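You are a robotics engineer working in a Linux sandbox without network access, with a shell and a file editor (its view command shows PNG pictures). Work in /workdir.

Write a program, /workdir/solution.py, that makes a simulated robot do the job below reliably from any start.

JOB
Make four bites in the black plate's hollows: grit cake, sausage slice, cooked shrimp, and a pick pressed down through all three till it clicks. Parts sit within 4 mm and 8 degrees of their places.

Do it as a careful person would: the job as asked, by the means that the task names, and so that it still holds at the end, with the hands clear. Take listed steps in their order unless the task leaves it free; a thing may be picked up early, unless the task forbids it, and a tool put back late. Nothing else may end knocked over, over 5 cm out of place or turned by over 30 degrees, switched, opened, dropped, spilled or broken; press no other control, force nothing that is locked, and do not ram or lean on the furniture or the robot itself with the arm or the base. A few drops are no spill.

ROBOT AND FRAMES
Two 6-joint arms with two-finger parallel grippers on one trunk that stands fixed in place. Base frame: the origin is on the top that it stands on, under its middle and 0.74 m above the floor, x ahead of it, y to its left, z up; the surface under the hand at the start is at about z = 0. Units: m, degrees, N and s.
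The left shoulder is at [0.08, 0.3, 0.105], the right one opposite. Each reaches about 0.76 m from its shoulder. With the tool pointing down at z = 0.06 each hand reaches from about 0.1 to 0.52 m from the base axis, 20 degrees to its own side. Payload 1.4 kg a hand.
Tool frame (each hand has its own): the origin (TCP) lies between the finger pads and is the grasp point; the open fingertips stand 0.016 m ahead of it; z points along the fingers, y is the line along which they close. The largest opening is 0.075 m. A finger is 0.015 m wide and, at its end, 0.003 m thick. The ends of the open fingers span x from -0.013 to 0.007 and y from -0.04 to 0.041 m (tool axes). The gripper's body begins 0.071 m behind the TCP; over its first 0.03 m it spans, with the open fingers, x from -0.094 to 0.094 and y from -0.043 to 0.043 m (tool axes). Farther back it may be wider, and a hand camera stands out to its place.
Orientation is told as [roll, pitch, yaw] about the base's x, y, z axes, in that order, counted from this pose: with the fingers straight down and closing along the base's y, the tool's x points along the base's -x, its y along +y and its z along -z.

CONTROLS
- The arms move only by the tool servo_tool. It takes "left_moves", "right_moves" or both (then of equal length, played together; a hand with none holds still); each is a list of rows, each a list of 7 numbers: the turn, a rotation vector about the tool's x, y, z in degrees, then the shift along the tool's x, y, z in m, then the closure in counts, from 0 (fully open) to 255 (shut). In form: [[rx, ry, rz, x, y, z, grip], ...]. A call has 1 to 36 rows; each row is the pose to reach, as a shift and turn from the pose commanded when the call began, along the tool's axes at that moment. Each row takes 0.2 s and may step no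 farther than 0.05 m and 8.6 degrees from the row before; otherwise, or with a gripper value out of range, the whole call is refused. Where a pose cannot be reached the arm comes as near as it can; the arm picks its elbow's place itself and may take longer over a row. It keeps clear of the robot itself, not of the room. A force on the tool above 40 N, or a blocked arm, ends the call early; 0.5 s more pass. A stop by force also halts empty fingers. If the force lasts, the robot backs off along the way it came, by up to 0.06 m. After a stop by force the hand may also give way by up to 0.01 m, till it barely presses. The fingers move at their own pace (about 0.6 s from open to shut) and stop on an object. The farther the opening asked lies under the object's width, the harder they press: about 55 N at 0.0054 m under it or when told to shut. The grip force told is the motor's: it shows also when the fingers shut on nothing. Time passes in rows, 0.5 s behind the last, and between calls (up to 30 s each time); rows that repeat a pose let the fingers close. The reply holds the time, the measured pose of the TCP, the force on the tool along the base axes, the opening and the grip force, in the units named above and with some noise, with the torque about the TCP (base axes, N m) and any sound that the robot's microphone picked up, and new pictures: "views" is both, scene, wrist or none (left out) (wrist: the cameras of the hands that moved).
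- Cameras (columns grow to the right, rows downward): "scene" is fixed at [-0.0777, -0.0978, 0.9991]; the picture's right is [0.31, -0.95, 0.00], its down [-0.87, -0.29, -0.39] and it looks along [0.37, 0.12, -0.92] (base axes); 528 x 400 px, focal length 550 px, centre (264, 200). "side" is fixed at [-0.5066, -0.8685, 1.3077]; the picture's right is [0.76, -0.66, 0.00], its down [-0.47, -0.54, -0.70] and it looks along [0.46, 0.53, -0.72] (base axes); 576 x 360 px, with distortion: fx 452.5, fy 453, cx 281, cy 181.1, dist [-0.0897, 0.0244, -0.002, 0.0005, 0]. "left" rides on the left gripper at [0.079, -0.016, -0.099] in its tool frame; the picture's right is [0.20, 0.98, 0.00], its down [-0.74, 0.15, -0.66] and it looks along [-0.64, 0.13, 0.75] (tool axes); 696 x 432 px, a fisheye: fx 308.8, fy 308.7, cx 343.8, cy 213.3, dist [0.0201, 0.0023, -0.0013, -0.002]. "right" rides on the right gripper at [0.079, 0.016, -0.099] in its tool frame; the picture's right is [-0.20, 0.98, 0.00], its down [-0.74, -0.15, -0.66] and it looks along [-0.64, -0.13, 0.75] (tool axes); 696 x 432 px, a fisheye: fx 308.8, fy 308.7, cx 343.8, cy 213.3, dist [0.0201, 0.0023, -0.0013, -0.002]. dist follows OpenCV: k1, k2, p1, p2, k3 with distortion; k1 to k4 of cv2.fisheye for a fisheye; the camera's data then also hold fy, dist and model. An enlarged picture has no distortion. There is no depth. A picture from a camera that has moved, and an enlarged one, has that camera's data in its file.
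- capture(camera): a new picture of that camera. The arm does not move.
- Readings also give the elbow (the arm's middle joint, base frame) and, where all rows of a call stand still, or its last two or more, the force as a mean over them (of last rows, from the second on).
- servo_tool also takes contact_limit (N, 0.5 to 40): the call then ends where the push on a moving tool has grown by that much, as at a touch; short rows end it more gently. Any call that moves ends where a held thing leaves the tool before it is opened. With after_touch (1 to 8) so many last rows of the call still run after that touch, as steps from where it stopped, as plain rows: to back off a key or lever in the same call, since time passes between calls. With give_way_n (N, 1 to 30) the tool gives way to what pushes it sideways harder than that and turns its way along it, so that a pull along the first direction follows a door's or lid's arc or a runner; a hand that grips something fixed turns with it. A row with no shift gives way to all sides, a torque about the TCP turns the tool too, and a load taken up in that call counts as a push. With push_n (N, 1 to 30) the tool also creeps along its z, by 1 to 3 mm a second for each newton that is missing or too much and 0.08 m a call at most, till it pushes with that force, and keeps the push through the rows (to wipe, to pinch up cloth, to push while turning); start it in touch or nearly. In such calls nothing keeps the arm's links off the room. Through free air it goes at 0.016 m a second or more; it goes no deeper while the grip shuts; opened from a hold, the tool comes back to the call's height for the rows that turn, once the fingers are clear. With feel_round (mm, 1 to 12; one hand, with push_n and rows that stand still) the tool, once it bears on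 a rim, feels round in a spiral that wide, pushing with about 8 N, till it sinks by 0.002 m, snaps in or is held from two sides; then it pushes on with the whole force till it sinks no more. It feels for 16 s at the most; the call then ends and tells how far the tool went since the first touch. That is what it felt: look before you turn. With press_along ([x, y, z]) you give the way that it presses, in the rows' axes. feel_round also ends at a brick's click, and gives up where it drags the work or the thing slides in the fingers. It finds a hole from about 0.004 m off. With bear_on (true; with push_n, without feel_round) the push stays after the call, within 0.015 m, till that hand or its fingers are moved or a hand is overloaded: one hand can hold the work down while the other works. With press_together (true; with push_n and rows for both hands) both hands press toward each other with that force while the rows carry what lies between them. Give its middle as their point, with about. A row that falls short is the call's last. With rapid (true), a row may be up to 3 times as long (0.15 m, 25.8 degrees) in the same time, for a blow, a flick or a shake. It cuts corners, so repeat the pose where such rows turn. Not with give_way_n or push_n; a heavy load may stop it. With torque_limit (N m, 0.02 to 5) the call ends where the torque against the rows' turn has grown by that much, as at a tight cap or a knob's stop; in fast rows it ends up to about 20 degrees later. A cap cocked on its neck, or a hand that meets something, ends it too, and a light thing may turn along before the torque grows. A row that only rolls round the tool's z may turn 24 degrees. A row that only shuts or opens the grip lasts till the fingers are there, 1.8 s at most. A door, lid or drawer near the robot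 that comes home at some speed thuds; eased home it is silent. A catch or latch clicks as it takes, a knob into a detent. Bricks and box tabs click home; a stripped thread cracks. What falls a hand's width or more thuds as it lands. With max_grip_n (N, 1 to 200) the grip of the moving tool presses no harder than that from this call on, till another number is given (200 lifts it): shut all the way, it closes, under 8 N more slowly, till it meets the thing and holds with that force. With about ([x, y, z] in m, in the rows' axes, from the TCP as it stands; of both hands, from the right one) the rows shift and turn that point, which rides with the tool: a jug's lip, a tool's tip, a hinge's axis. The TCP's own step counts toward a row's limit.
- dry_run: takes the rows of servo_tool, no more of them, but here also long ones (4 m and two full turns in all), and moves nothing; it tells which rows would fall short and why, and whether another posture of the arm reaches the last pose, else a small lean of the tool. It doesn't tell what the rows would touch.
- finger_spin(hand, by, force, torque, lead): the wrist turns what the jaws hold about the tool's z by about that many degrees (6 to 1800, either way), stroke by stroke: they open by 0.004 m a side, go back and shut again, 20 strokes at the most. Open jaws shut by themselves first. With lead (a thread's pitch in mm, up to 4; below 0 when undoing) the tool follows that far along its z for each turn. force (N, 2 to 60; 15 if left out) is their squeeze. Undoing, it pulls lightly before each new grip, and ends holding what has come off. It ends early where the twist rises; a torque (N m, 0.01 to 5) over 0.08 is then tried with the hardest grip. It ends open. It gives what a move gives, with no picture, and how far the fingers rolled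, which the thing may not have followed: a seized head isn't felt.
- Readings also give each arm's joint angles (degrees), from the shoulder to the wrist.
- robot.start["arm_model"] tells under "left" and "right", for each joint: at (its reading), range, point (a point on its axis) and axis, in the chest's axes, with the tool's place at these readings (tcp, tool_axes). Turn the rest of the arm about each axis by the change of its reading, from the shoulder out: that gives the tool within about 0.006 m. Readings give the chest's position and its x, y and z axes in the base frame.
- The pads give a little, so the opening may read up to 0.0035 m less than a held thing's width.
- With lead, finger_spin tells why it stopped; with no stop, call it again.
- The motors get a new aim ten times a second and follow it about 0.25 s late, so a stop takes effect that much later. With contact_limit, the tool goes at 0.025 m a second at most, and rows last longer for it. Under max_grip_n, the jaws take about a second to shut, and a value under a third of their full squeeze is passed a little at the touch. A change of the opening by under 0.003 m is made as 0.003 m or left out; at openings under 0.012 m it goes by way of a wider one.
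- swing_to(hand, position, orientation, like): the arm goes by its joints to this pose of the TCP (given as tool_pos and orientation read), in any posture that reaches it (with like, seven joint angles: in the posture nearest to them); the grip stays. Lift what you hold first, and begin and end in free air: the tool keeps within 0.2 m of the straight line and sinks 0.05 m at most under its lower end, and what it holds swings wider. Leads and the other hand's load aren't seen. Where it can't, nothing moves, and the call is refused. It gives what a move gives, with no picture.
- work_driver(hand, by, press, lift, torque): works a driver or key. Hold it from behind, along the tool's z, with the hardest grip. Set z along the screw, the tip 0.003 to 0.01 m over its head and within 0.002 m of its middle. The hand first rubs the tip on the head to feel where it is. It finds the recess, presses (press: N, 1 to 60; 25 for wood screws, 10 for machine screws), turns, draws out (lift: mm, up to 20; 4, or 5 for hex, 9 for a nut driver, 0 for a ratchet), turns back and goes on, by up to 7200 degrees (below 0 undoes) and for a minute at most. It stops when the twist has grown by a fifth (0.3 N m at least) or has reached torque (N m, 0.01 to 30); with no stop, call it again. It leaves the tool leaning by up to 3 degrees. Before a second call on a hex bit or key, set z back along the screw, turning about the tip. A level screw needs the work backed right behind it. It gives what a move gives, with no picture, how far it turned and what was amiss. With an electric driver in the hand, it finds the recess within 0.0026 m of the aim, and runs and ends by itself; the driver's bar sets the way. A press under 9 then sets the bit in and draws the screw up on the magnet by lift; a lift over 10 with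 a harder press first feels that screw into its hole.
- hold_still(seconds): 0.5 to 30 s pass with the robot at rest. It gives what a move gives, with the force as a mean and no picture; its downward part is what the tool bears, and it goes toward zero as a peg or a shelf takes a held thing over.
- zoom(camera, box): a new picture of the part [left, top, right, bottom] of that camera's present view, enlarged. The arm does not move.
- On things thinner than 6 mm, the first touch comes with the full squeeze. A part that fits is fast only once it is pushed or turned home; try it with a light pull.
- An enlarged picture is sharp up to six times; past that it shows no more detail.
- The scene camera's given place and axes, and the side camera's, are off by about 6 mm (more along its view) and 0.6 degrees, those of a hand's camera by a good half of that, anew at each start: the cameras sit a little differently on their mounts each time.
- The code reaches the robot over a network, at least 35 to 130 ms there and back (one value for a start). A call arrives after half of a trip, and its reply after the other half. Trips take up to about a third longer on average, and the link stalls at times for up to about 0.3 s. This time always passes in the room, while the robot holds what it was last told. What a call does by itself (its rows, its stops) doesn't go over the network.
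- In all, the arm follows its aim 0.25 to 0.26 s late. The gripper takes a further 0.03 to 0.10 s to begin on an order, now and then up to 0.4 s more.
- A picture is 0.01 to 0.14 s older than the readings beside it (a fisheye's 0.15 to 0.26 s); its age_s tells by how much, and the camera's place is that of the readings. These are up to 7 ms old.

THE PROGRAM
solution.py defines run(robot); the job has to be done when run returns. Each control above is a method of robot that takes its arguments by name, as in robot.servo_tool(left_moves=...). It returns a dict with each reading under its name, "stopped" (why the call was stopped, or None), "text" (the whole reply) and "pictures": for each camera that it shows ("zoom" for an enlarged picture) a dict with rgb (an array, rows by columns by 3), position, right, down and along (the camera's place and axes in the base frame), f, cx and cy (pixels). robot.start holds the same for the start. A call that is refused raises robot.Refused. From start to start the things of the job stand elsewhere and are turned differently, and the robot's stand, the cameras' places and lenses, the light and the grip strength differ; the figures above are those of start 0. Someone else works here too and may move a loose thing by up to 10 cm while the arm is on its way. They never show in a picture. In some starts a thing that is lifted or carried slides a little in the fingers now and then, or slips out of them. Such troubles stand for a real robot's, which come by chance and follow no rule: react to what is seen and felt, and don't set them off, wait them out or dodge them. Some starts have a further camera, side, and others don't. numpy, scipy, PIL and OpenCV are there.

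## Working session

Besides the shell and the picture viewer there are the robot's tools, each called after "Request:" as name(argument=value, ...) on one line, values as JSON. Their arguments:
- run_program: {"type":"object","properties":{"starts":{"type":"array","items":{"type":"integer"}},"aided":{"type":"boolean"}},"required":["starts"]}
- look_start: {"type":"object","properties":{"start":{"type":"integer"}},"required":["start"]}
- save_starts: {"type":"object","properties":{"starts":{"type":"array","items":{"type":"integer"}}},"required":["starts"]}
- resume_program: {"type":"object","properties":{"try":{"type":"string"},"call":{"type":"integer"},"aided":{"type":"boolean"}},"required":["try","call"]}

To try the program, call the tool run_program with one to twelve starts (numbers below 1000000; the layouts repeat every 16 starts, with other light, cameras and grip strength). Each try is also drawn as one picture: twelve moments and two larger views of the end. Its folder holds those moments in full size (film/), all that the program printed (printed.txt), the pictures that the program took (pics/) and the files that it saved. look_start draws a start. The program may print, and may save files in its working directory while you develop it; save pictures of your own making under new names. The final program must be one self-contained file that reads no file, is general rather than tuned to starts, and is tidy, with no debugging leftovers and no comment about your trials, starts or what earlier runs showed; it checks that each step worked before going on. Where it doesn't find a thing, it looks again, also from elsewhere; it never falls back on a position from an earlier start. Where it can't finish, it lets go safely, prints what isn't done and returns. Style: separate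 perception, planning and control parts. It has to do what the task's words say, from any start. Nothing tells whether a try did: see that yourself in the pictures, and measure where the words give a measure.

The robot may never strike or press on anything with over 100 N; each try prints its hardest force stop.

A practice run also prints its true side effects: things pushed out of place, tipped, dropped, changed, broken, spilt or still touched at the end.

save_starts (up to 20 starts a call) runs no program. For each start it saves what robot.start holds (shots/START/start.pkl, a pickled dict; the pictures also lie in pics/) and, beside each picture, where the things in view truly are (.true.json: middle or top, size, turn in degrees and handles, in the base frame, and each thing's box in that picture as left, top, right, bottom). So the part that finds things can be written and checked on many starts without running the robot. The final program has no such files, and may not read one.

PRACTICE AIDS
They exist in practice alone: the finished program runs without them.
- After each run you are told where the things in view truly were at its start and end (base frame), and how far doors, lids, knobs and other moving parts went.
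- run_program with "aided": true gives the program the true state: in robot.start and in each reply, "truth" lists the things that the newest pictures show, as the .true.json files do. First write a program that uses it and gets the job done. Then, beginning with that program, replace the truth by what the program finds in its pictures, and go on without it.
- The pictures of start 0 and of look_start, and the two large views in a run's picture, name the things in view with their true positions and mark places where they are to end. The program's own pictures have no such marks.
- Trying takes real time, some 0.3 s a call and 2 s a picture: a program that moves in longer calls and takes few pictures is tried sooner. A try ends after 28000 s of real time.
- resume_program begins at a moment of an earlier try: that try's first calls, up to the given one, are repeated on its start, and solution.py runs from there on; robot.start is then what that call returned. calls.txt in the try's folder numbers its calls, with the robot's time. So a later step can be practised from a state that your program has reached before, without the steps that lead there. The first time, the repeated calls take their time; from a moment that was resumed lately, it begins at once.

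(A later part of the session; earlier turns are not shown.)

```bash
cd /workdir && wc -l src/* && cat dev/build.sh && cat src/a_geometry.py src/a2_things.py src/d1_arm.py
```

```text
   47 src/a2_things.py
  110 src/a_geometry.py
  112 src/b0_shapes.py
  130 src/b1_view.py
   74 src/b2_find.py
   68 src/b3_fit.py
   57 src/b4_calibrate.py
   46 src/b5_measure.py
   97 src/c1_kinematics.py
  148 src/c2_room.py
   98 src/c3_world.py
  126 src/c4_moves.py
  224 src/d1_arm.py
  378 src/d2_job.py
 1715 total
#!/bin/bash
# usage: build.sh [tail files]
cd /workdir; cat src/a_geometry.py src/a2_things.py src/b1_view.py src/b0_shapes.py src/b[2-9]*.py src/c*.py src/d*.py "$@" > ${OUT:-solution.py}
"""Builds four shrimp and grit bites on the black plate.

The file has four parts: geometry (poses, sizes), perception (pictures to poses), planning (grasps
and routes) and control (the arms and the steps of the job). Lengths are in metres and angles in
radians. A pose is a 4 x 4 matrix; a part's pose lies in the middle of its underside.
"""
import contextlib
import copy
import itertools
import re
from collections import Counter, namedtuple
from dataclasses import dataclass

import cv2
import numpy as np
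from scipy.ndimage import gaussian_filter1d
from scipy.optimize import least_squares, linear_sum_assignment
from scipy.sparse.csgraph import dijkstra
from scipy.spatial.transform import Rotation

# ======================================================================================== geometry

DEG = np.pi / 180
UP = np.array([0.0, 0.0, 1.0])


def unit(vectors):
    return vectors / (np.linalg.norm(vectors, axis=-1, keepdims=True) + 1e-12)


def turn(vector):
    """Rotation matrices for rotation vectors."""
    vector = np.array(vector, float)
    return Rotation.from_rotvec(vector.reshape(-1, 3)).as_matrix().reshape(vector.shape + (3,))


def turn_vector(matrix):
    """Rotation vectors for rotation matrices or poses."""
    matrix = np.array(matrix[..., :3, :3])
    return Rotation.from_matrix(matrix.reshape(-1, 3, 3)).as_rotvec().reshape(matrix.shape[:-1])


def unwound(vectors):
    """A series of rotation vectors that goes on past a half turn without a jump."""
    series = [np.zeros(3)]
    for vector in vectors:
        series.append(min(vector, vector - 2 * np.pi * unit(vector), key=lambda other: np.linalg.norm(other - series[-1])))
    return np.array(series[1:])


def frame(position=(0, 0, 0), axes=np.eye(3)):
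    position, axes = np.asarray(position, float), np.asarray(axes, float)
    pose = np.zeros(np.broadcast_shapes(position.shape[:-1], axes.shape[:-2]) + (4, 4))
    pose[..., :3, :3], pose[..., :3, 3], pose[..., 3, 3] = axes, position, 1
    return pose


def level(position, yaw=0.0):
    """An upright pose."""
    return frame(position, turn(np.multiply.outer(yaw, UP)))


def inverse(pose):
    return np.linalg.inv(pose)


def origin(pose):
    return pose[..., :3, 3]


def heading(pose):
    return np.arctan2(pose[..., 1, 0] - pose[..., 0, 1], pose[..., 0, 0] + pose[..., 1, 1])


def tilt(pose):
    return np.arccos(np.clip(pose[..., 2, 2], -1, 1))


def apply(pose, points):
    return np.asarray(points, float) @ np.swapaxes(pose[..., :3, :3], -1, -2) + (
        origin(pose)[..., None, :] if pose.ndim > 2 else origin(pose))


def shifted(pose, shift):
    return frame(origin(pose) + shift, pose[..., :3, :3])


def nudged(pose, step):
    """The pose shifted by step[:3] and turned about its origin by step[3:], both in base axes."""
    return frame(origin(pose) + step[..., :3], turn(step[..., 3:]) @ pose[..., :3, :3])


def difference(pose, other):
    """The step that nudges other to pose."""
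    spin = turn_vector(pose[..., :3, :3] @ np.swapaxes(other[..., :3, :3], -1, -2))
    return np.concatenate([origin(pose) - origin(other), spin], -1)


def apart(pose, other):
    """Distance as seen from above."""
    return np.linalg.norm((origin(pose) - origin(other))[..., :2], axis=-1)


def wrap(angle):
    return (angle + np.pi) % (2 * np.pi) - np.pi


def ring(radius, height, count=48):
    angles = np.arange(count) * 2 * np.pi / count
    return np.column_stack([radius * np.cos(angles), radius * np.sin(angles), np.full(count, height)])


@dataclass(frozen=True)
class Kind:
    name: str
    radius: float
    height: float
    seat: float  # the height of its underside in a finished bite
    width: float  # the grip's opening on it
    force: float  # of the grip, in N
    clearance: float  # of the fingertips over its underside
    lift: float  # how far it goes straight up and down
    lean: float  # of the hand, where there is a choice


CAKE = Kind("grit cake", 0.026, 0.020, 0.007, 0.048, 3.0, 0.0075, 0.045, 5 * DEG)
SAUSAGE = Kind("sausage slice", 0.021, 0.010, 0.027, 0.039, 2.5, 0.0025, 0.045, 5 * DEG)
SHRIMP = Kind("shrimp", 0.022, 0.015, 0.037, 0.039, 2.5, 0.002, 0.045, 5 * DEG)
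PICK = Kind("pick", 0.007, 0.078, 0.011, 0.013, 40.0, 0.059, 0.056, 15 * DEG)
KINDS = (CAKE, SAUSAGE, SHRIMP, PICK)

# The recipe card's steps: which part goes into which hollows, counted from the left.
STEPS = [(CAKE, (0, 1, 2, 3)), *[(kind, hollows) for hollows in ((0,), (1, 2, 3)) for kind in KINDS[1:]]]
SHRIMP_MIDDLE, SHRIMP_WIDTH = np.array([0.0008, 0.0019, 0]), 0.041  # between fingers that just touch it
SHRIMP_TURN = 119 * DEG  # of its open side from the plate's x, as the card draws it

PLATE_SIZE = np.array([0.324, 0.092, 0.012])
PLATE_CORNER = 0.0203
HOLLOWS = np.array([[x, 0, 0] for x in (-0.117, -0.039, 0.039, 0.117)])  # the plate's x points to the robot's right
HOLLOW_RADIUS = 0.0295
HOLE_RADIUS = 0.0033
TRAY_FLOOR, HOLDER_FLOOR = 0.004, 0.005
STANDS = {SHRIMP: (0.05, 0.001), PICK: (0.032, 0.03)}  # radius and height of the piece of tray or holder under one part
PICK_HEAD = 0.069  # its middle, from the tip
CARD_WIDTH, CARD_LENGTH, CARD_LEAN = 0.42, 0.297, 32 * DEG
WALL_BEHIND_CARD = 0.19

FULL_OPENING = 0.075
FINGERS_DOWN = np.diag([-1.0, 1.0, -1.0])
PAD_POINT = np.array([-0.001, 0, 0.012])  # in tool axes; it meets a held part's axis


@dataclass(eq=False)
class Part:
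    kind: Kind
    pose: np.ndarray
    score: float = 0.0


# ========================================================================================= control

BACKLASH = np.array([0.16, 0.04, 0.01, 0.03, 0.07, 0.04]) * DEG
FRICTION_LAG = np.array([0.24, 0.53, 0.55, 0.55, 0.48, 0.38]) * DEG + BACKLASH
STIFFNESS = np.array([80, 150, 70, 40, 20, 10])
RUN_UPS = np.array(list(itertools.product(*[[-1.9, -1.2, -0.7, 0.7, 1.2, 1.9]] * 5, [0.8]))) * DEG
ROW_SHIFT, ROW_TURN, MOST_ROWS = 0.04, 7 * DEG, 36
SHUT = 255
HAND_BOX = [194, 4, 494, 304]  # the part of a hand's picture with the fingertips and what lies under them


class Setback(Exception):
    """A step did not go as planned; a fresh look may mend it."""


class NoWay(Setback):
    """A move could not be made, but nothing has been upset; another choice may do."""


class Arm:
    """Moves one arm by its joints, making up for their friction."""

    def __init__(self, robot, name):
        self.robot, self.name = robot, name
        self.kinematics = Kinematics(robot.start["arm_model"][name], robot.start["chest position"])
        self.way = np.zeros(6)  # that each joint last moved
        self.snapped = self.calibrated = False
        self.note(robot.start)
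        self.mount = inverse(self.kinematics.forward(self.angles)) @ camera_pose(robot.start["pictures"][name])
        self.aim = None
        self.closure = 0
        self.lag = np.array([-FRICTION_LAG, FRICTION_LAG])

    def note(self, reply):
        axes = Rotation.from_euler("xyz", reply[f"{self.name}_orientation"], degrees=True).as_matrix() @ FINGERS_DOWN
        self.angles = self.kinematics.inverse(frame(reply[f"{self.name}_tool_pos"], axes)) - BACKLASH * self.way
        self.opening = reply[f"{self.name}_opening"]
        self.squeeze = reply[f"{self.name}_grasp_force"]
        self.snapped |= any(sound in str(reply.get("heard")) for sound in ("snap", "click"))

    @property
    def tool(self):
        return self.kinematics.tool(self.angles)

    def take_aim(self):
        """Rows count from the commanded pose, which is unknown at the start and after a stop."""
        angles = np.clip(self.angles, self.kinematics.low + 2 * DEG, self.kinematics.high - 2 * DEG)
        pose = self.kinematics.forward(angles)
        orientation = Rotation.from_matrix(pose[:3, :3] @ FINGERS_DOWN).as_euler("xyz", degrees=True)
        try:
            self.note(self.robot.swing_to(hand=self.name, position=origin(pose).tolist(), orientation=orientation.tolist()))
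        except self.robot.Refused:
            self.note(self.robot.hold_still(seconds=0.5))
        self.aim = angles

    def rows(self, aims):
        steps = inverse(self.kinematics.forward(self.aim)) @ self.kinematics.forward(aims)
        poses = np.hstack([unwound(turn_vector(steps)) / DEG, origin(steps)])
        return {f"{self.name}_moves": [[*pose, self.closure] for pose in poses.tolist()]}

    def first_barred(self, postures):
        """The index of the first of these postures that the robot would not let the arm reach, if any."""
        if self.aim is None:
            self.take_aim()
        try:
            short = re.search(r"fall short: row (\d+)", self.robot.dry_run(**self.rows(postures))["text"])
        except self.robot.Refused:
            return 0
        return int(short[1]) - 1 if short else None

    def barred_leg(self, route):
        each = MOST_ROWS // (len(route) - 1)
        index = self.first_barred(np.vstack([np.linspace(*leg, each + 1)[1:] for leg in zip(route, route[1:])]))
        return None if index is None else index // each

    def may_go(self, tools):
        """Whether the robot lets the arm go to these poses, and a little nearer to its body."""
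        out, across = self.kinematics.bearings(self.angles[0])
        postures = self.kinematics.solve(np.array([shifted(tool, 0.008 * way) for tool in tools for way in (-out, across, -across)]))
        postures = postures[self.kinematics.margin(postures) > 2 * DEG]
        return len(postures) > 0 and self.first_barred(postures) is None

    def send(self, aims, **options):
        """One row for each posture, and more where the step is too long for one."""
        aims = np.clip([self.aim, *aims], self.kinematics.low + 1.5 * DEG, self.kinematics.high - 1.5 * DEG)
        counts = 1 + (self.effort(aims) / 1.15).astype(int)
        aims = np.vstack([np.linspace(first, second, count + 1)[1:] for first, second, count in zip(aims, aims[1:], counts)])
        for first in range(0, len(aims), MOST_ROWS):
            batch = aims[first:first + MOST_ROWS]
            try:
                reply = self.robot.servo_tool(**self.rows(batch), **options)
            except self.robot.Refused as refusal:
                self.aim = None
                raise Setback(f"the {self.name} arm's move was refused: {refusal}")
            self.note(reply)
            self.aim = batch[-1]
            if reply["stopped"] or "out of reach" in reply["text"]:
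                self.aim = None
                raise Setback(f"the {self.name} arm stopped: {reply['stopped'] or 'out of reach'}")

    def effort(self, path):
        """How many rows each step of a path is worth."""
        poses = self.kinematics.forward(path)
        steps = difference(poses[1:], poses[:-1])
        return np.max([np.linalg.norm(steps[:, :3], axis=1) / ROW_SHIFT, np.linalg.norm(steps[:, 3:], axis=1) / ROW_TURN,
                       abs(np.diff(path, axis=0)).max(1) / ROW_TURN], axis=0)

    def follow(self, path, still=0.12 * DEG):
        """Goes through postures; each joint that moves is led by its lag in that direction."""
        if self.aim is None:
            self.take_aim()
        aims, last = [self.aim], self.angles
        for angles in path:
            moving = (abs(angles - last) > still) | (np.sign(angles - last) == self.way)
            self.way, last = np.where(moving, np.sign(angles - last), self.way), np.where(moving, angles, last)
            aims.append(np.where(moving, angles + np.where(self.way > 0, self.lag[1], self.lag[0]), aims[-1]))
        self.send(aims[1:] + aims[-1:])

    def travel(self, route):
        """Along straight lines in the joints, gathering and losing speed gently."""
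        fine = np.vstack([np.linspace(first, second, 40) for first, second in zip([self.angles, *route[1:-1]], route[1:])])
        marks = np.r_[0, np.cumsum(self.effort(fine) + 1e-9)]
        count = int(marks[-1]) + 3
        speeds = np.minimum(np.minimum(np.arange(1, count + 1), np.arange(count, 0, -1)), 3)
        stops = np.cumsum(speeds) / speeds.sum() * marks[-1]
        self.follow(np.column_stack([np.interp(stops, marks, column) for column in fine.T]))

    def line(self, tool, step):
        """Postures on the straight way to a pose of the tool."""
        change = difference(tool, self.tool)
        count = 1 + int(max(np.linalg.norm(change[:3]) / step, np.linalg.norm(change[3:]) / (3 * DEG)))
        path = self.kinematics.solve(nudged(self.tool, np.outer(np.arange(1, count + 1) / count, change)))
        if self.kinematics.margin(path).min() < 0:
            raise Setback(f"the {self.name} arm cannot reach there")
        return path

    def slide(self, tool, step=0.012):
        self.follow(self.line(tool, step))

    def rise(self, height, slope=0.0):
        """Up as far as the arm can, and away from the shoulder by slope."""
        way = UP + slope * self.kinematics.bearings(self.angles[0])[0]
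        path = self.kinematics.solve(shifted(self.tool, np.outer(np.linspace(0, height, 2 + int(height / 0.008))[1:], way)))
        self.follow(path[np.logical_and.accumulate(self.kinematics.margin(path) > 2 * DEG)])

    def withdraw(self, height):
        """Up out of the work to this height; outward as well where the way straight up is barred."""
        for slope in (0, 0.4, 1.0):
            with contextlib.suppress(Setback):
                return self.rise(max(height - origin(self.tool)[2], 0.005), slope)

    def settle(self, tool, point=(0, 0, 0), sideways=0.0007, upright=0.0015, tries=7, blocked=0.005):
        """Brings a point of the tool to its place from above with all joints sliding, which repeats well.

        Returns the miss. It does not try again where the tool stays higher than blocked.
        """
        goal, spot = self.line(tool, 1.0)[-1], frame(point)
        motion = difference(self.kinematics.tool(goal + 1e-5 * np.eye(6)) @ spot, self.kinematics.tool(goal) @ spot).T / 1e-5
        moves = RUN_UPS @ motion[:3].T
        run_up = RUN_UPS[np.argmin(np.linalg.norm(moves[:, :2], axis=1) + 0.3 * abs(moves[:, 2] - 0.007))]
        weights = 1 / np.array([0.0003] * 3 + [0.3 * DEG] * 3)
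        gain = np.linalg.pinv(np.vstack([motion * weights[:, None], np.eye(6) / (0.15 * DEG)]))[:, :6] * weights
        sides = (run_up < 0).astype(int), np.arange(6)
        for _ in range(tries):
            lead_in = self.line(self.kinematics.tool(goal + run_up), 0.015)
            self.follow([*lead_in, *(goal + np.outer([1, 0.6, 0.3, 0.1, 0], run_up))])
            miss = difference(tool @ spot, self.tool @ spot)
            if miss[2] < -blocked:
                break
            self.lag[sides] = np.clip(self.lag[sides] + 0.5 * gain @ miss, *np.sort(np.outer([0, 2.2], -np.sign(run_up) * FRICTION_LAG), axis=0))
            if np.linalg.norm(miss[:2]) < sideways and abs(miss[2]) < upright:
                break
        return miss

    def press(self, tool, forces):
        """Presses straight down from this pose, harder step by step, until something clicks. Tells whether it did."""
        drift = np.zeros(6)
        for force in forces:
            drift[2] = difference(self.tool, tool)[2] - 0.001
            angles = self.kinematics.solve(nudged(tool, drift))
            torques = -force * self.kinematics.jacobian(angles)[2]
            aim = angles + torques / STIFFNESS + np.clip(torques / 0.5, -1, 1) * FRICTION_LAG
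            self.send(self.aim + np.outer([1 / 3, 2 / 3, 1, 1, 1], aim - self.aim))
            if self.snapped:
                break
            drift += [0.6, 0.6, 0, 0.4, 0.4, 0.4] * difference(tool, self.tool)
        self.send(np.linspace(self.aim, self.angles, 4)[1:])
        return self.snapped

    def snapshot(self):
        return Snapshot(self.robot.zoom(camera=self.name, box=HAND_BOX)["pictures"]["zoom"], self.angles, self.opening)

    def look(self):
        return hand_view(self.snapshot(), self.kinematics, self.mount)

    def rest(self, rows, **options):
        if self.aim is None:
            self.take_aim()
        self.send(np.tile(self.aim, (rows, 1)), **options)

    def open(self, opening):
        closure = int(np.clip((FULL_OPENING - opening) / FULL_OPENING * SHUT, 0, SHUT))
        if closure != self.closure:
            self.closure = closure
            self.rest(3)

    def shut(self, force):
        """Closes the fingers until they stand still."""
        self.closure = SHUT
        self.rest(6, max_grip_n=force)
        for _ in range(3):
            before = self.opening
            self.rest(1)
            if before - self.opening < 0.001:
                break

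    def holds(self, kind):
        return self.closure == SHUT and abs(self.opening - kind.width) < 0.13 * kind.width

    @property
    def empty(self):
        return self.closure != SHUT or self.opening < 0.002
```

```bash
cd /workdir && cat src/d2_job.py
```

```text
LOOKOUT_AZIMUTHS = np.array([40, -20, -80, 145, 100]) * DEG
MOST_SETBACKS = 14
MOST_ATTEMPTS = 4  # to place a part before it is put back and taken anew


class Job:
    """Surveys the table and moves the parts one by one, checking each."""

    def __init__(self, robot):
        self.robot = robot
        self.arms = [Arm(robot, name) for name in ("right", "left")]
        self.world = World([arm.kinematics for arm in self.arms])
        self.scene_pose = camera_pose(robot.start["pictures"]["scene"])
        self.busy = None  # the arm that is not parked
        self.last_goal = None  # an arm and the posture that it was sent to
        self.move, self.in_hand = None, None  # of the part that is held
        self.came_from, self.attempts = None, 0
        self.phantoms = []  # parts that were not there when the hand came

    # ------------------------------------------------------------------ getting about

    def go(self, arm, posture, slack=0.003):
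        """Takes an arm to a posture, with the other one parked."""
        if self.busy is not arm:
            self.park()
        load = load_balls(self.move.part.kind, self.in_hand) if self.move and self.move.arm is arm else ()
        self.last_goal = arm, posture
        route = plan_route(self.world.space(arm.kinematics, slack=slack), arm.angles, posture, arm.opening, load, arm.barred_leg)
        if route is None:
            raise NoWay(f"the {arm.name} arm has no free way")
        self.busy = arm
        arm.travel(route)

    def park(self):
        if self.busy:
            self.go(self.busy, parked(self.busy.kinematics))
            self.busy = None

    def shun(self):
        if self.last_goal:
            arm, posture = self.last_goal
            self.world.shunned[arm.kinematics].append(posture)

    def fold_arms(self):
        """Parks the arms before anything is known of the table: up first, then aside."""
        for arm in self.arms:
            kinematics = arm.kinematics
            folded = np.r_[arm.angles[0], parked(kinematics)[1:4], arm.angles[4:]]
            arm.travel([arm.angles, *raised(kinematics, arm.angles, 0.07), folded, parked(kinematics)])

    # ------------------------------------------------------------------ looking

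    def scene_view(self):
        return View(self.robot.capture(camera="scene")["pictures"]["scene"], self.scene_pose)

    def close_up(self, camera, whole, part):
        point = apply(part.pose, part.kind.height * UP)
        middle, half = whole.project(point), max(0.06 * whole.scale(point), 50)
        box = np.clip([middle - half, middle + half], 0, whole.rgb.shape[1::-1]).astype(int).ravel().tolist()
        return View(self.robot.zoom(camera=camera, box=box)["pictures"]["zoom"], whole.pose)

    def locate_plate(self, view):
        """The first time, the plate's size also tells how high the scene camera is."""
        first = self.world.plate is None
        guess = find_plate(TopView(view, PLATE_SIZE[2]))[0]
        fit = refine(view, PLATE_OUTLINE, guess, spread(0.01, 0.01 if first else 0.0001, 0.01, 3), (5, 4, 3, 2))
        if fit.support < SURE:
            raise Setback("the plate is not to be seen")
        self.world.move_plate(level(origin(fit.pose) * [1, 1, 0], heading(fit.pose)))
        view.pose = self.scene_pose = shifted(self.scene_pose, -origin(fit.pose) * UP)

    def locate_card(self, top):
        fit = refine(top.view, CARD_SHAPE, find_card(top)[0], spread(0.02, 0.0001, 0.01, 3), (10, 8, 6, 4, 3))
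        if fit.support < SURE:
            raise Setback("the recipe card is not to be seen")
        self.world.card = fit.pose

    def add_parts(self, camera, whole, table):
        """Adds the loose parts that a view shows, each confirmed in a close-up. Known false alarms come last."""
        world = self.world
        candidates = find_parts(whole.without(solids(world.loose + world.placed()), 1), table)
        for candidate in sorted(candidates, key=lambda part: is_among(part, self.phantoms)):
            if world.short_of(candidate.kind) and not is_among(candidate, world.loose):
                part = measure_part(self.close_up(camera, whole, candidate), candidate, 0.008)
                if part.score > VERY_SURE:
                    world.loose.append(part)

    def review_bite(self, whole, hollow):
        """Strikes off the parts of a bite that no longer show there, unless a loose part covers them."""
        for part in reversed(self.world.stack(hollow)):
            if any(apart(part.pose, stray.pose) < 0.04 for stray in self.world.strays()):
                break
            if measure_part(self.close_up("scene", whole, part), part, 0.004, 0.0002).score > SURE:
                break
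            self.world.bites[hollow].pop()

    def survey(self):
        """Finds everything afresh with the arms parked. Parts that do not show are taken to lie where they did."""
        self.park()
        world, view = self.world, self.scene_view()
        self.locate_plate(view)
        top = TopView(view, 0.0)
        self.locate_card(top)
        earlier, world.loose = world.loose, world.strays()
        for hollow in range(len(HOLLOWS)):
            self.review_bite(view, hollow)
        self.add_parts("scene", view, top.table)
        for part in earlier:
            if world.short_of(part.kind) and not is_among(part, world.loose):
                world.loose.append(part)
        world.map_table([top, TopView(View(self.robot.start["pictures"]["scene"], self.scene_pose), 0.0)])

    def search_further(self):
        """While parts are missing, each arm swings round to uncover the table and to look for itself."""
        for arm, azimuth in itertools.product(self.arms, LOOKOUT_AZIMUTHS):
            if not any(self.world.short_of(kind) for kind in KINDS):
                break
            try:
                self.go(arm, lookout(arm.kinematics, azimuth))
            except NoWay:
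                continue
            whole = Snapshot(self.robot.capture(camera=arm.name)["pictures"][arm.name], arm.angles, arm.opening)
            self.add_parts("scene", self.scene_view(), None)
            self.add_parts(arm.name, hand_view(whole, arm.kinematics, arm.mount), None)

    def calibrate_arm(self, arm):
        """Finds an arm's errors from its views of the plate, and ties it to the scene camera there."""
        kinematics, plate, snapshots = arm.kinematics, self.world.plate, []
        arm.open(FULL_OPENING)
        for posture in calibration_postures(self.world.space(kinematics, slack=0.02), plate):
            with contextlib.suppress(NoWay):
                self.go(arm, posture, 0.02)
                snapshots.append(arm.snapshot())
        self.park()
        self.locate_plate(self.scene_view())
        if len(snapshots) < 4 or apart(plate, self.world.plate) > 0.003:
            raise Setback("the plate was not seen often enough in one place")
        mount, support = find_mount(snapshots, arm.mount)
        mount, seen, misfits = calibrate(snapshots, kinematics, mount, plate, 0.012)
        if support < SURE or np.sum(misfits < 6) < len(misfits) - 1:
            kinematics.set_errors(USUAL_ERRORS[:6], USUAL_ERRORS[6:12])
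            raise Setback(f"the {arm.name} hand's views of the plate do not agree")
        arm.mount, arm.calibrated, kinematics.stand = mount, True, plate @ inverse(seen) @ kinematics.stand

    def align(self, view):
        """Puts the plate where a hand's view shows it."""
        world = self.world
        fit = measure_plate(view.without(solids(world.loose + world.placed()), 8), world.plate)
        if fit.support < SURE or apart(fit.pose, world.plate) > 0.01:
            raise Setback("the plate is not where it was")
        world.move_plate(level(origin(fit.pose), heading(fit.pose)))

    def find_again(self, arm, part, reach):
        """Measures a loose part under the hand; on the plate, that tells its height. Returns how far off it was."""
        view, on_plate = arm.look(), self.world.on_plate(part)
        if on_plate:
            self.align(view)
        seen = measure_part(view, part, reach, 0.0002 if on_plate else 0.001)
        if seen.score < SURE:
            self.world.loose.remove(part)
            self.phantoms.append(part)
            raise Setback(f"a {part.kind.name} is no longer where it was")
        miss, part.pose = difference(seen.pose, part.pose), seen.pose
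        return miss

    # ------------------------------------------------------------------ taking

    def choose(self, kind, hollows):
        """The next move towards this step. What lies astray on the plate comes first."""
        world, strays = self.world, self.world.strays()
        parts = strays[:1] or [part for part in world.loose if part.kind is kind]
        if not parts:
            raise Setback(f"no {kind.name} is to be found")
        lacking = world.lacking(parts[0].kind)[:len(parts)]
        if strays:
            lacking = [min(hollows, key=lambda hollow: apart(world.site(hollow), parts[0].pose))]
        move = choose_move(world, self.arms, parts, lacking, hollows, self.busy)
        if move.cost >= NO_WAY or move.part.kind is not kind or len(strays) > 1:
            move = choose_relay(world, self.arms, move.part, move.hollow)
        if move.cost >= NO_WAY:
            raise Setback(f"a {move.part.kind.name} lies out of reach")
        return move

    def sight(self, move):
        """Brings the open hand over the part and looks. Tells whether the part lies as planned for."""
        arm, part, kind = move.arm, move.part, move.part.kind
        if self.busy is not arm:
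            self.park()
        arm.open(kind.width + PLAY_TO_TAKE)
        self.go(arm, arm.kinematics.solve(hover(part.pose @ move.grip, kind)))
        miss = self.find_again(arm, part, 0.02)
        return np.linalg.norm(miss[:2]) < 0.009 and abs(miss[5]) < 10 * DEG

    def take(self, move):
        arm, part, kind = move.arm, move.part, move.part.kind
        tool = shifted(part.pose @ move.grip, 0.0007 * self.world.on_plate(part) * UP)
        if not arm.may_go([shifted(tool, kind.lift * UP), tool]):
            raise NoWay(f"the {arm.name} arm would meet the robot's body")
        for height, within in ((0.005, 0.002), (0, 0.001)):
            miss = arm.settle(shifted(tool, height * UP), PAD_POINT, within, within)
            if np.linalg.norm(miss[:3]) > 0.004:
                raise Setback(f"the fingers did not get round a {kind.name}")
        arm.shut(kind.force)
        if not arm.holds(kind):
            arm.open(kind.width + PLAY_TO_TAKE)
            raise Setback(f"the fingers did not close on a {kind.name}")
        self.world.loose.remove(part)
        off_middle = (origin(inverse(arm.tool) @ part.pose) - origin(inverse(move.grip)))[1]
        self.move, self.in_hand = move, frame([0, -off_middle, 0]) @ inverse(arm.tool) @ part.pose
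        self.came_from, self.attempts, tool = part.pose, 0, arm.tool
        arm.rise(kind.lift)
        self.check_load()
        if kind is PICK:
            self.came_from = level([*origin(tool @ self.in_hand)[:2], origin(part.pose)[2]])

    def check_load(self):
        """Measures how the held part sits in the fingers, and returns the rest of that view."""
        arm, kind = self.move.arm, self.move.part.kind
        if arm.empty:
            raise Setback(f"the {kind.name} has left the fingers")
        view = arm.look()
        held = measure_held(view, Part(kind, arm.tool @ self.in_hand), arm.tool, arm.opening)
        if arm.holds(kind) and held.score > 0.8 * SURE:
            self.in_hand = inverse(arm.tool) @ held.pose
        elif self.move.spot is not self.came_from:
            self.turn_back()
            raise NoWay(f"the {kind.name} sits askew in the fingers")
        return view.without(solids([held]), 5)

    def turn_back(self):
        """The held part is to go back to where it came from."""
        self.move = self.move._replace(hollow=None, spot=self.came_from)

    # ------------------------------------------------------------------ placing

    def target(self):
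        move = self.move
        return move.spot if move.hollow is None else self.world.goal(move.part.kind, move.hollow)

    def check_bite(self, view, hollow):
        """The top part of a bite must still sit well; else it has to be placed anew."""
        for part in self.world.stack(hollow)[-1:]:
            seen = measure_part(view, part, 0.012, 0.0002)
            if seen.score < SURE:
                raise Setback(f"the {part.kind.name} of bite {hollow + 1} is not to be seen")
            if apart(seen.pose, part.pose) > 0.003 or abs(wrap(heading(seen.pose) - heading(part.pose))) > 10 * DEG:
                self.world.bites[hollow].pop()
                self.world.loose.append(seen)
                if not self.world.accept(seen, hollow):
                    self.turn_back()
                    raise NoWay(f"the {part.kind.name} of bite {hollow + 1} has moved")

    def bring(self):
        """Carries the held part over its target and looks at both. Returns the pose for the part."""
        arm, kind = self.move.arm, self.move.part.kind
        spin, cost = choose_release(self.world.space(arm.kinematics), kind, self.target(), self.in_hand)
        if np.isinf(cost) and self.move.spot is not self.came_from:
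            self.turn_back()
            raise NoWay(f"the {kind.name} cannot be left as it is held")
        self.go(arm, arm.kinematics.solve(hover(self.target() @ spin @ inverse(self.in_hand), kind)))
        view = self.check_load()
        if self.move.hollow is not None:
            self.align(view)
            self.check_bite(view, self.move.hollow)
        return self.target() @ spin

    def set_down(self, arm, tool):
        miss = arm.settle(shifted(tool, 0.007 * UP), origin(self.in_hand))
        if miss[2] > -0.004:
            arm.settle(shifted(tool, 0.0006 * UP), origin(self.in_hand), 0.0009, 0.003, 5)
        elif self.move.hollow is not None:
            raise Setback(f"something lies under the {self.move.part.kind.name}")

    def thread(self, arm, tool):
        """Leads the pick's tip through the shrimp's curl and down the holes. Tells whether it went in."""
        for height in (0.046, 0.03):
            miss = arm.settle(shifted(tool, height * UP), origin(self.in_hand))
            if np.linalg.norm(miss[:2]) > 0.002 or miss[2] < -0.0033:
                return False
        for height in (0.021, 0.011, 0.005):
            arm.slide(shifted(tool, height * UP), 0.004)
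            if difference(arm.tool, tool)[2] > height + 0.0033:
                return False
        return True

    def set_pick(self, arm, tool):
        """Stands the pick in the holder, or presses it home in a bite."""
        arm.snapped = False
        if not self.thread(arm, tool) or (self.move.hollow is not None and not arm.press(tool, range(3, 31, 3))):
            arm.rise(PICK.lift - difference(arm.tool, tool)[2])
            raise NoWay("the pick did not go home")

    def place(self):
        """Leaves the held part at its target. It counts for a bite if it is then seen to sit well."""
        self.attempts += 1
        if self.attempts > MOST_ATTEMPTS:
            self.turn_back()
        arm, kind, hollow = self.move.arm, self.move.part.kind, self.move.hollow
        part = Part(kind, self.bring())
        tool = part.pose @ inverse(self.in_hand)
        (self.set_pick if kind is PICK else self.set_down)(arm, tool)
        self.move = None
        self.world.loose.append(part)
        if kind is PICK and hollow is not None:
            self.world.accept(part, hollow)
        arm.open(max(arm.opening + 0.002, kind.width) + PLAY_TO_LEAVE)
        arm.rise(kind.lift)
        arm.slide(hover(tool, kind))
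        if part in self.world.loose:
            self.find_again(arm, part, 0.012)
            if hollow is not None:
                self.world.accept(part, hollow)

    # ------------------------------------------------------------------ the whole

    def get_clear(self):
        """Lifts the hand out of the work, and puts back what it still holds."""
        if self.busy:
            self.busy.withdraw(min(origin(self.busy.kinematics.tool(self.last_goal[1]))[2], 0.14))
        if self.move and self.move.arm.empty:
            self.move = None
        if self.move:
            self.turn_back()
            self.place()

    def take_stock(self):
        """Gets clear of the work and finds out how things stand."""
        if self.world.plate is None:
            self.fold_arms()
        self.get_clear()
        self.survey()
        for arm in self.arms:
            if not arm.calibrated:
                self.calibrate_arm(arm)
        self.search_further()

    def build(self):
        for _ in range(3 * len(KINDS) * len(HOLLOWS)):
            try:
                if self.move:
                    self.place()
                elif step := self.world.next_step():
                    move = self.choose(*step)
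                    if self.sight(move):
                        self.take(move)
                else:
                    return
            except NoWay:
                self.shun()

    def work(self):
        """Builds until a survey finds all four bites whole."""
        for _ in range(MOST_SETBACKS):
            try:
                self.take_stock()
                if not self.world.next_step():
                    return
                self.build()
            except Setback as setback:
                print(f"Setback: {setback}.")
                self.shun()
        for _ in range(MOST_ATTEMPTS):
            with contextlib.suppress(Setback):
                self.get_clear()
                return self.park()

    def report(self):
        for hollow, bite in enumerate(self.world.bites):
            lacks = ", ".join(kind.name for kind in KINDS[len(bite):])
            print(f"Bite {hollow + 1}:", f"not done, it lacks: {lacks}." if lacks else "done.")


def run(robot):
    job = Job(robot)
    job.work()
    job.report()
```

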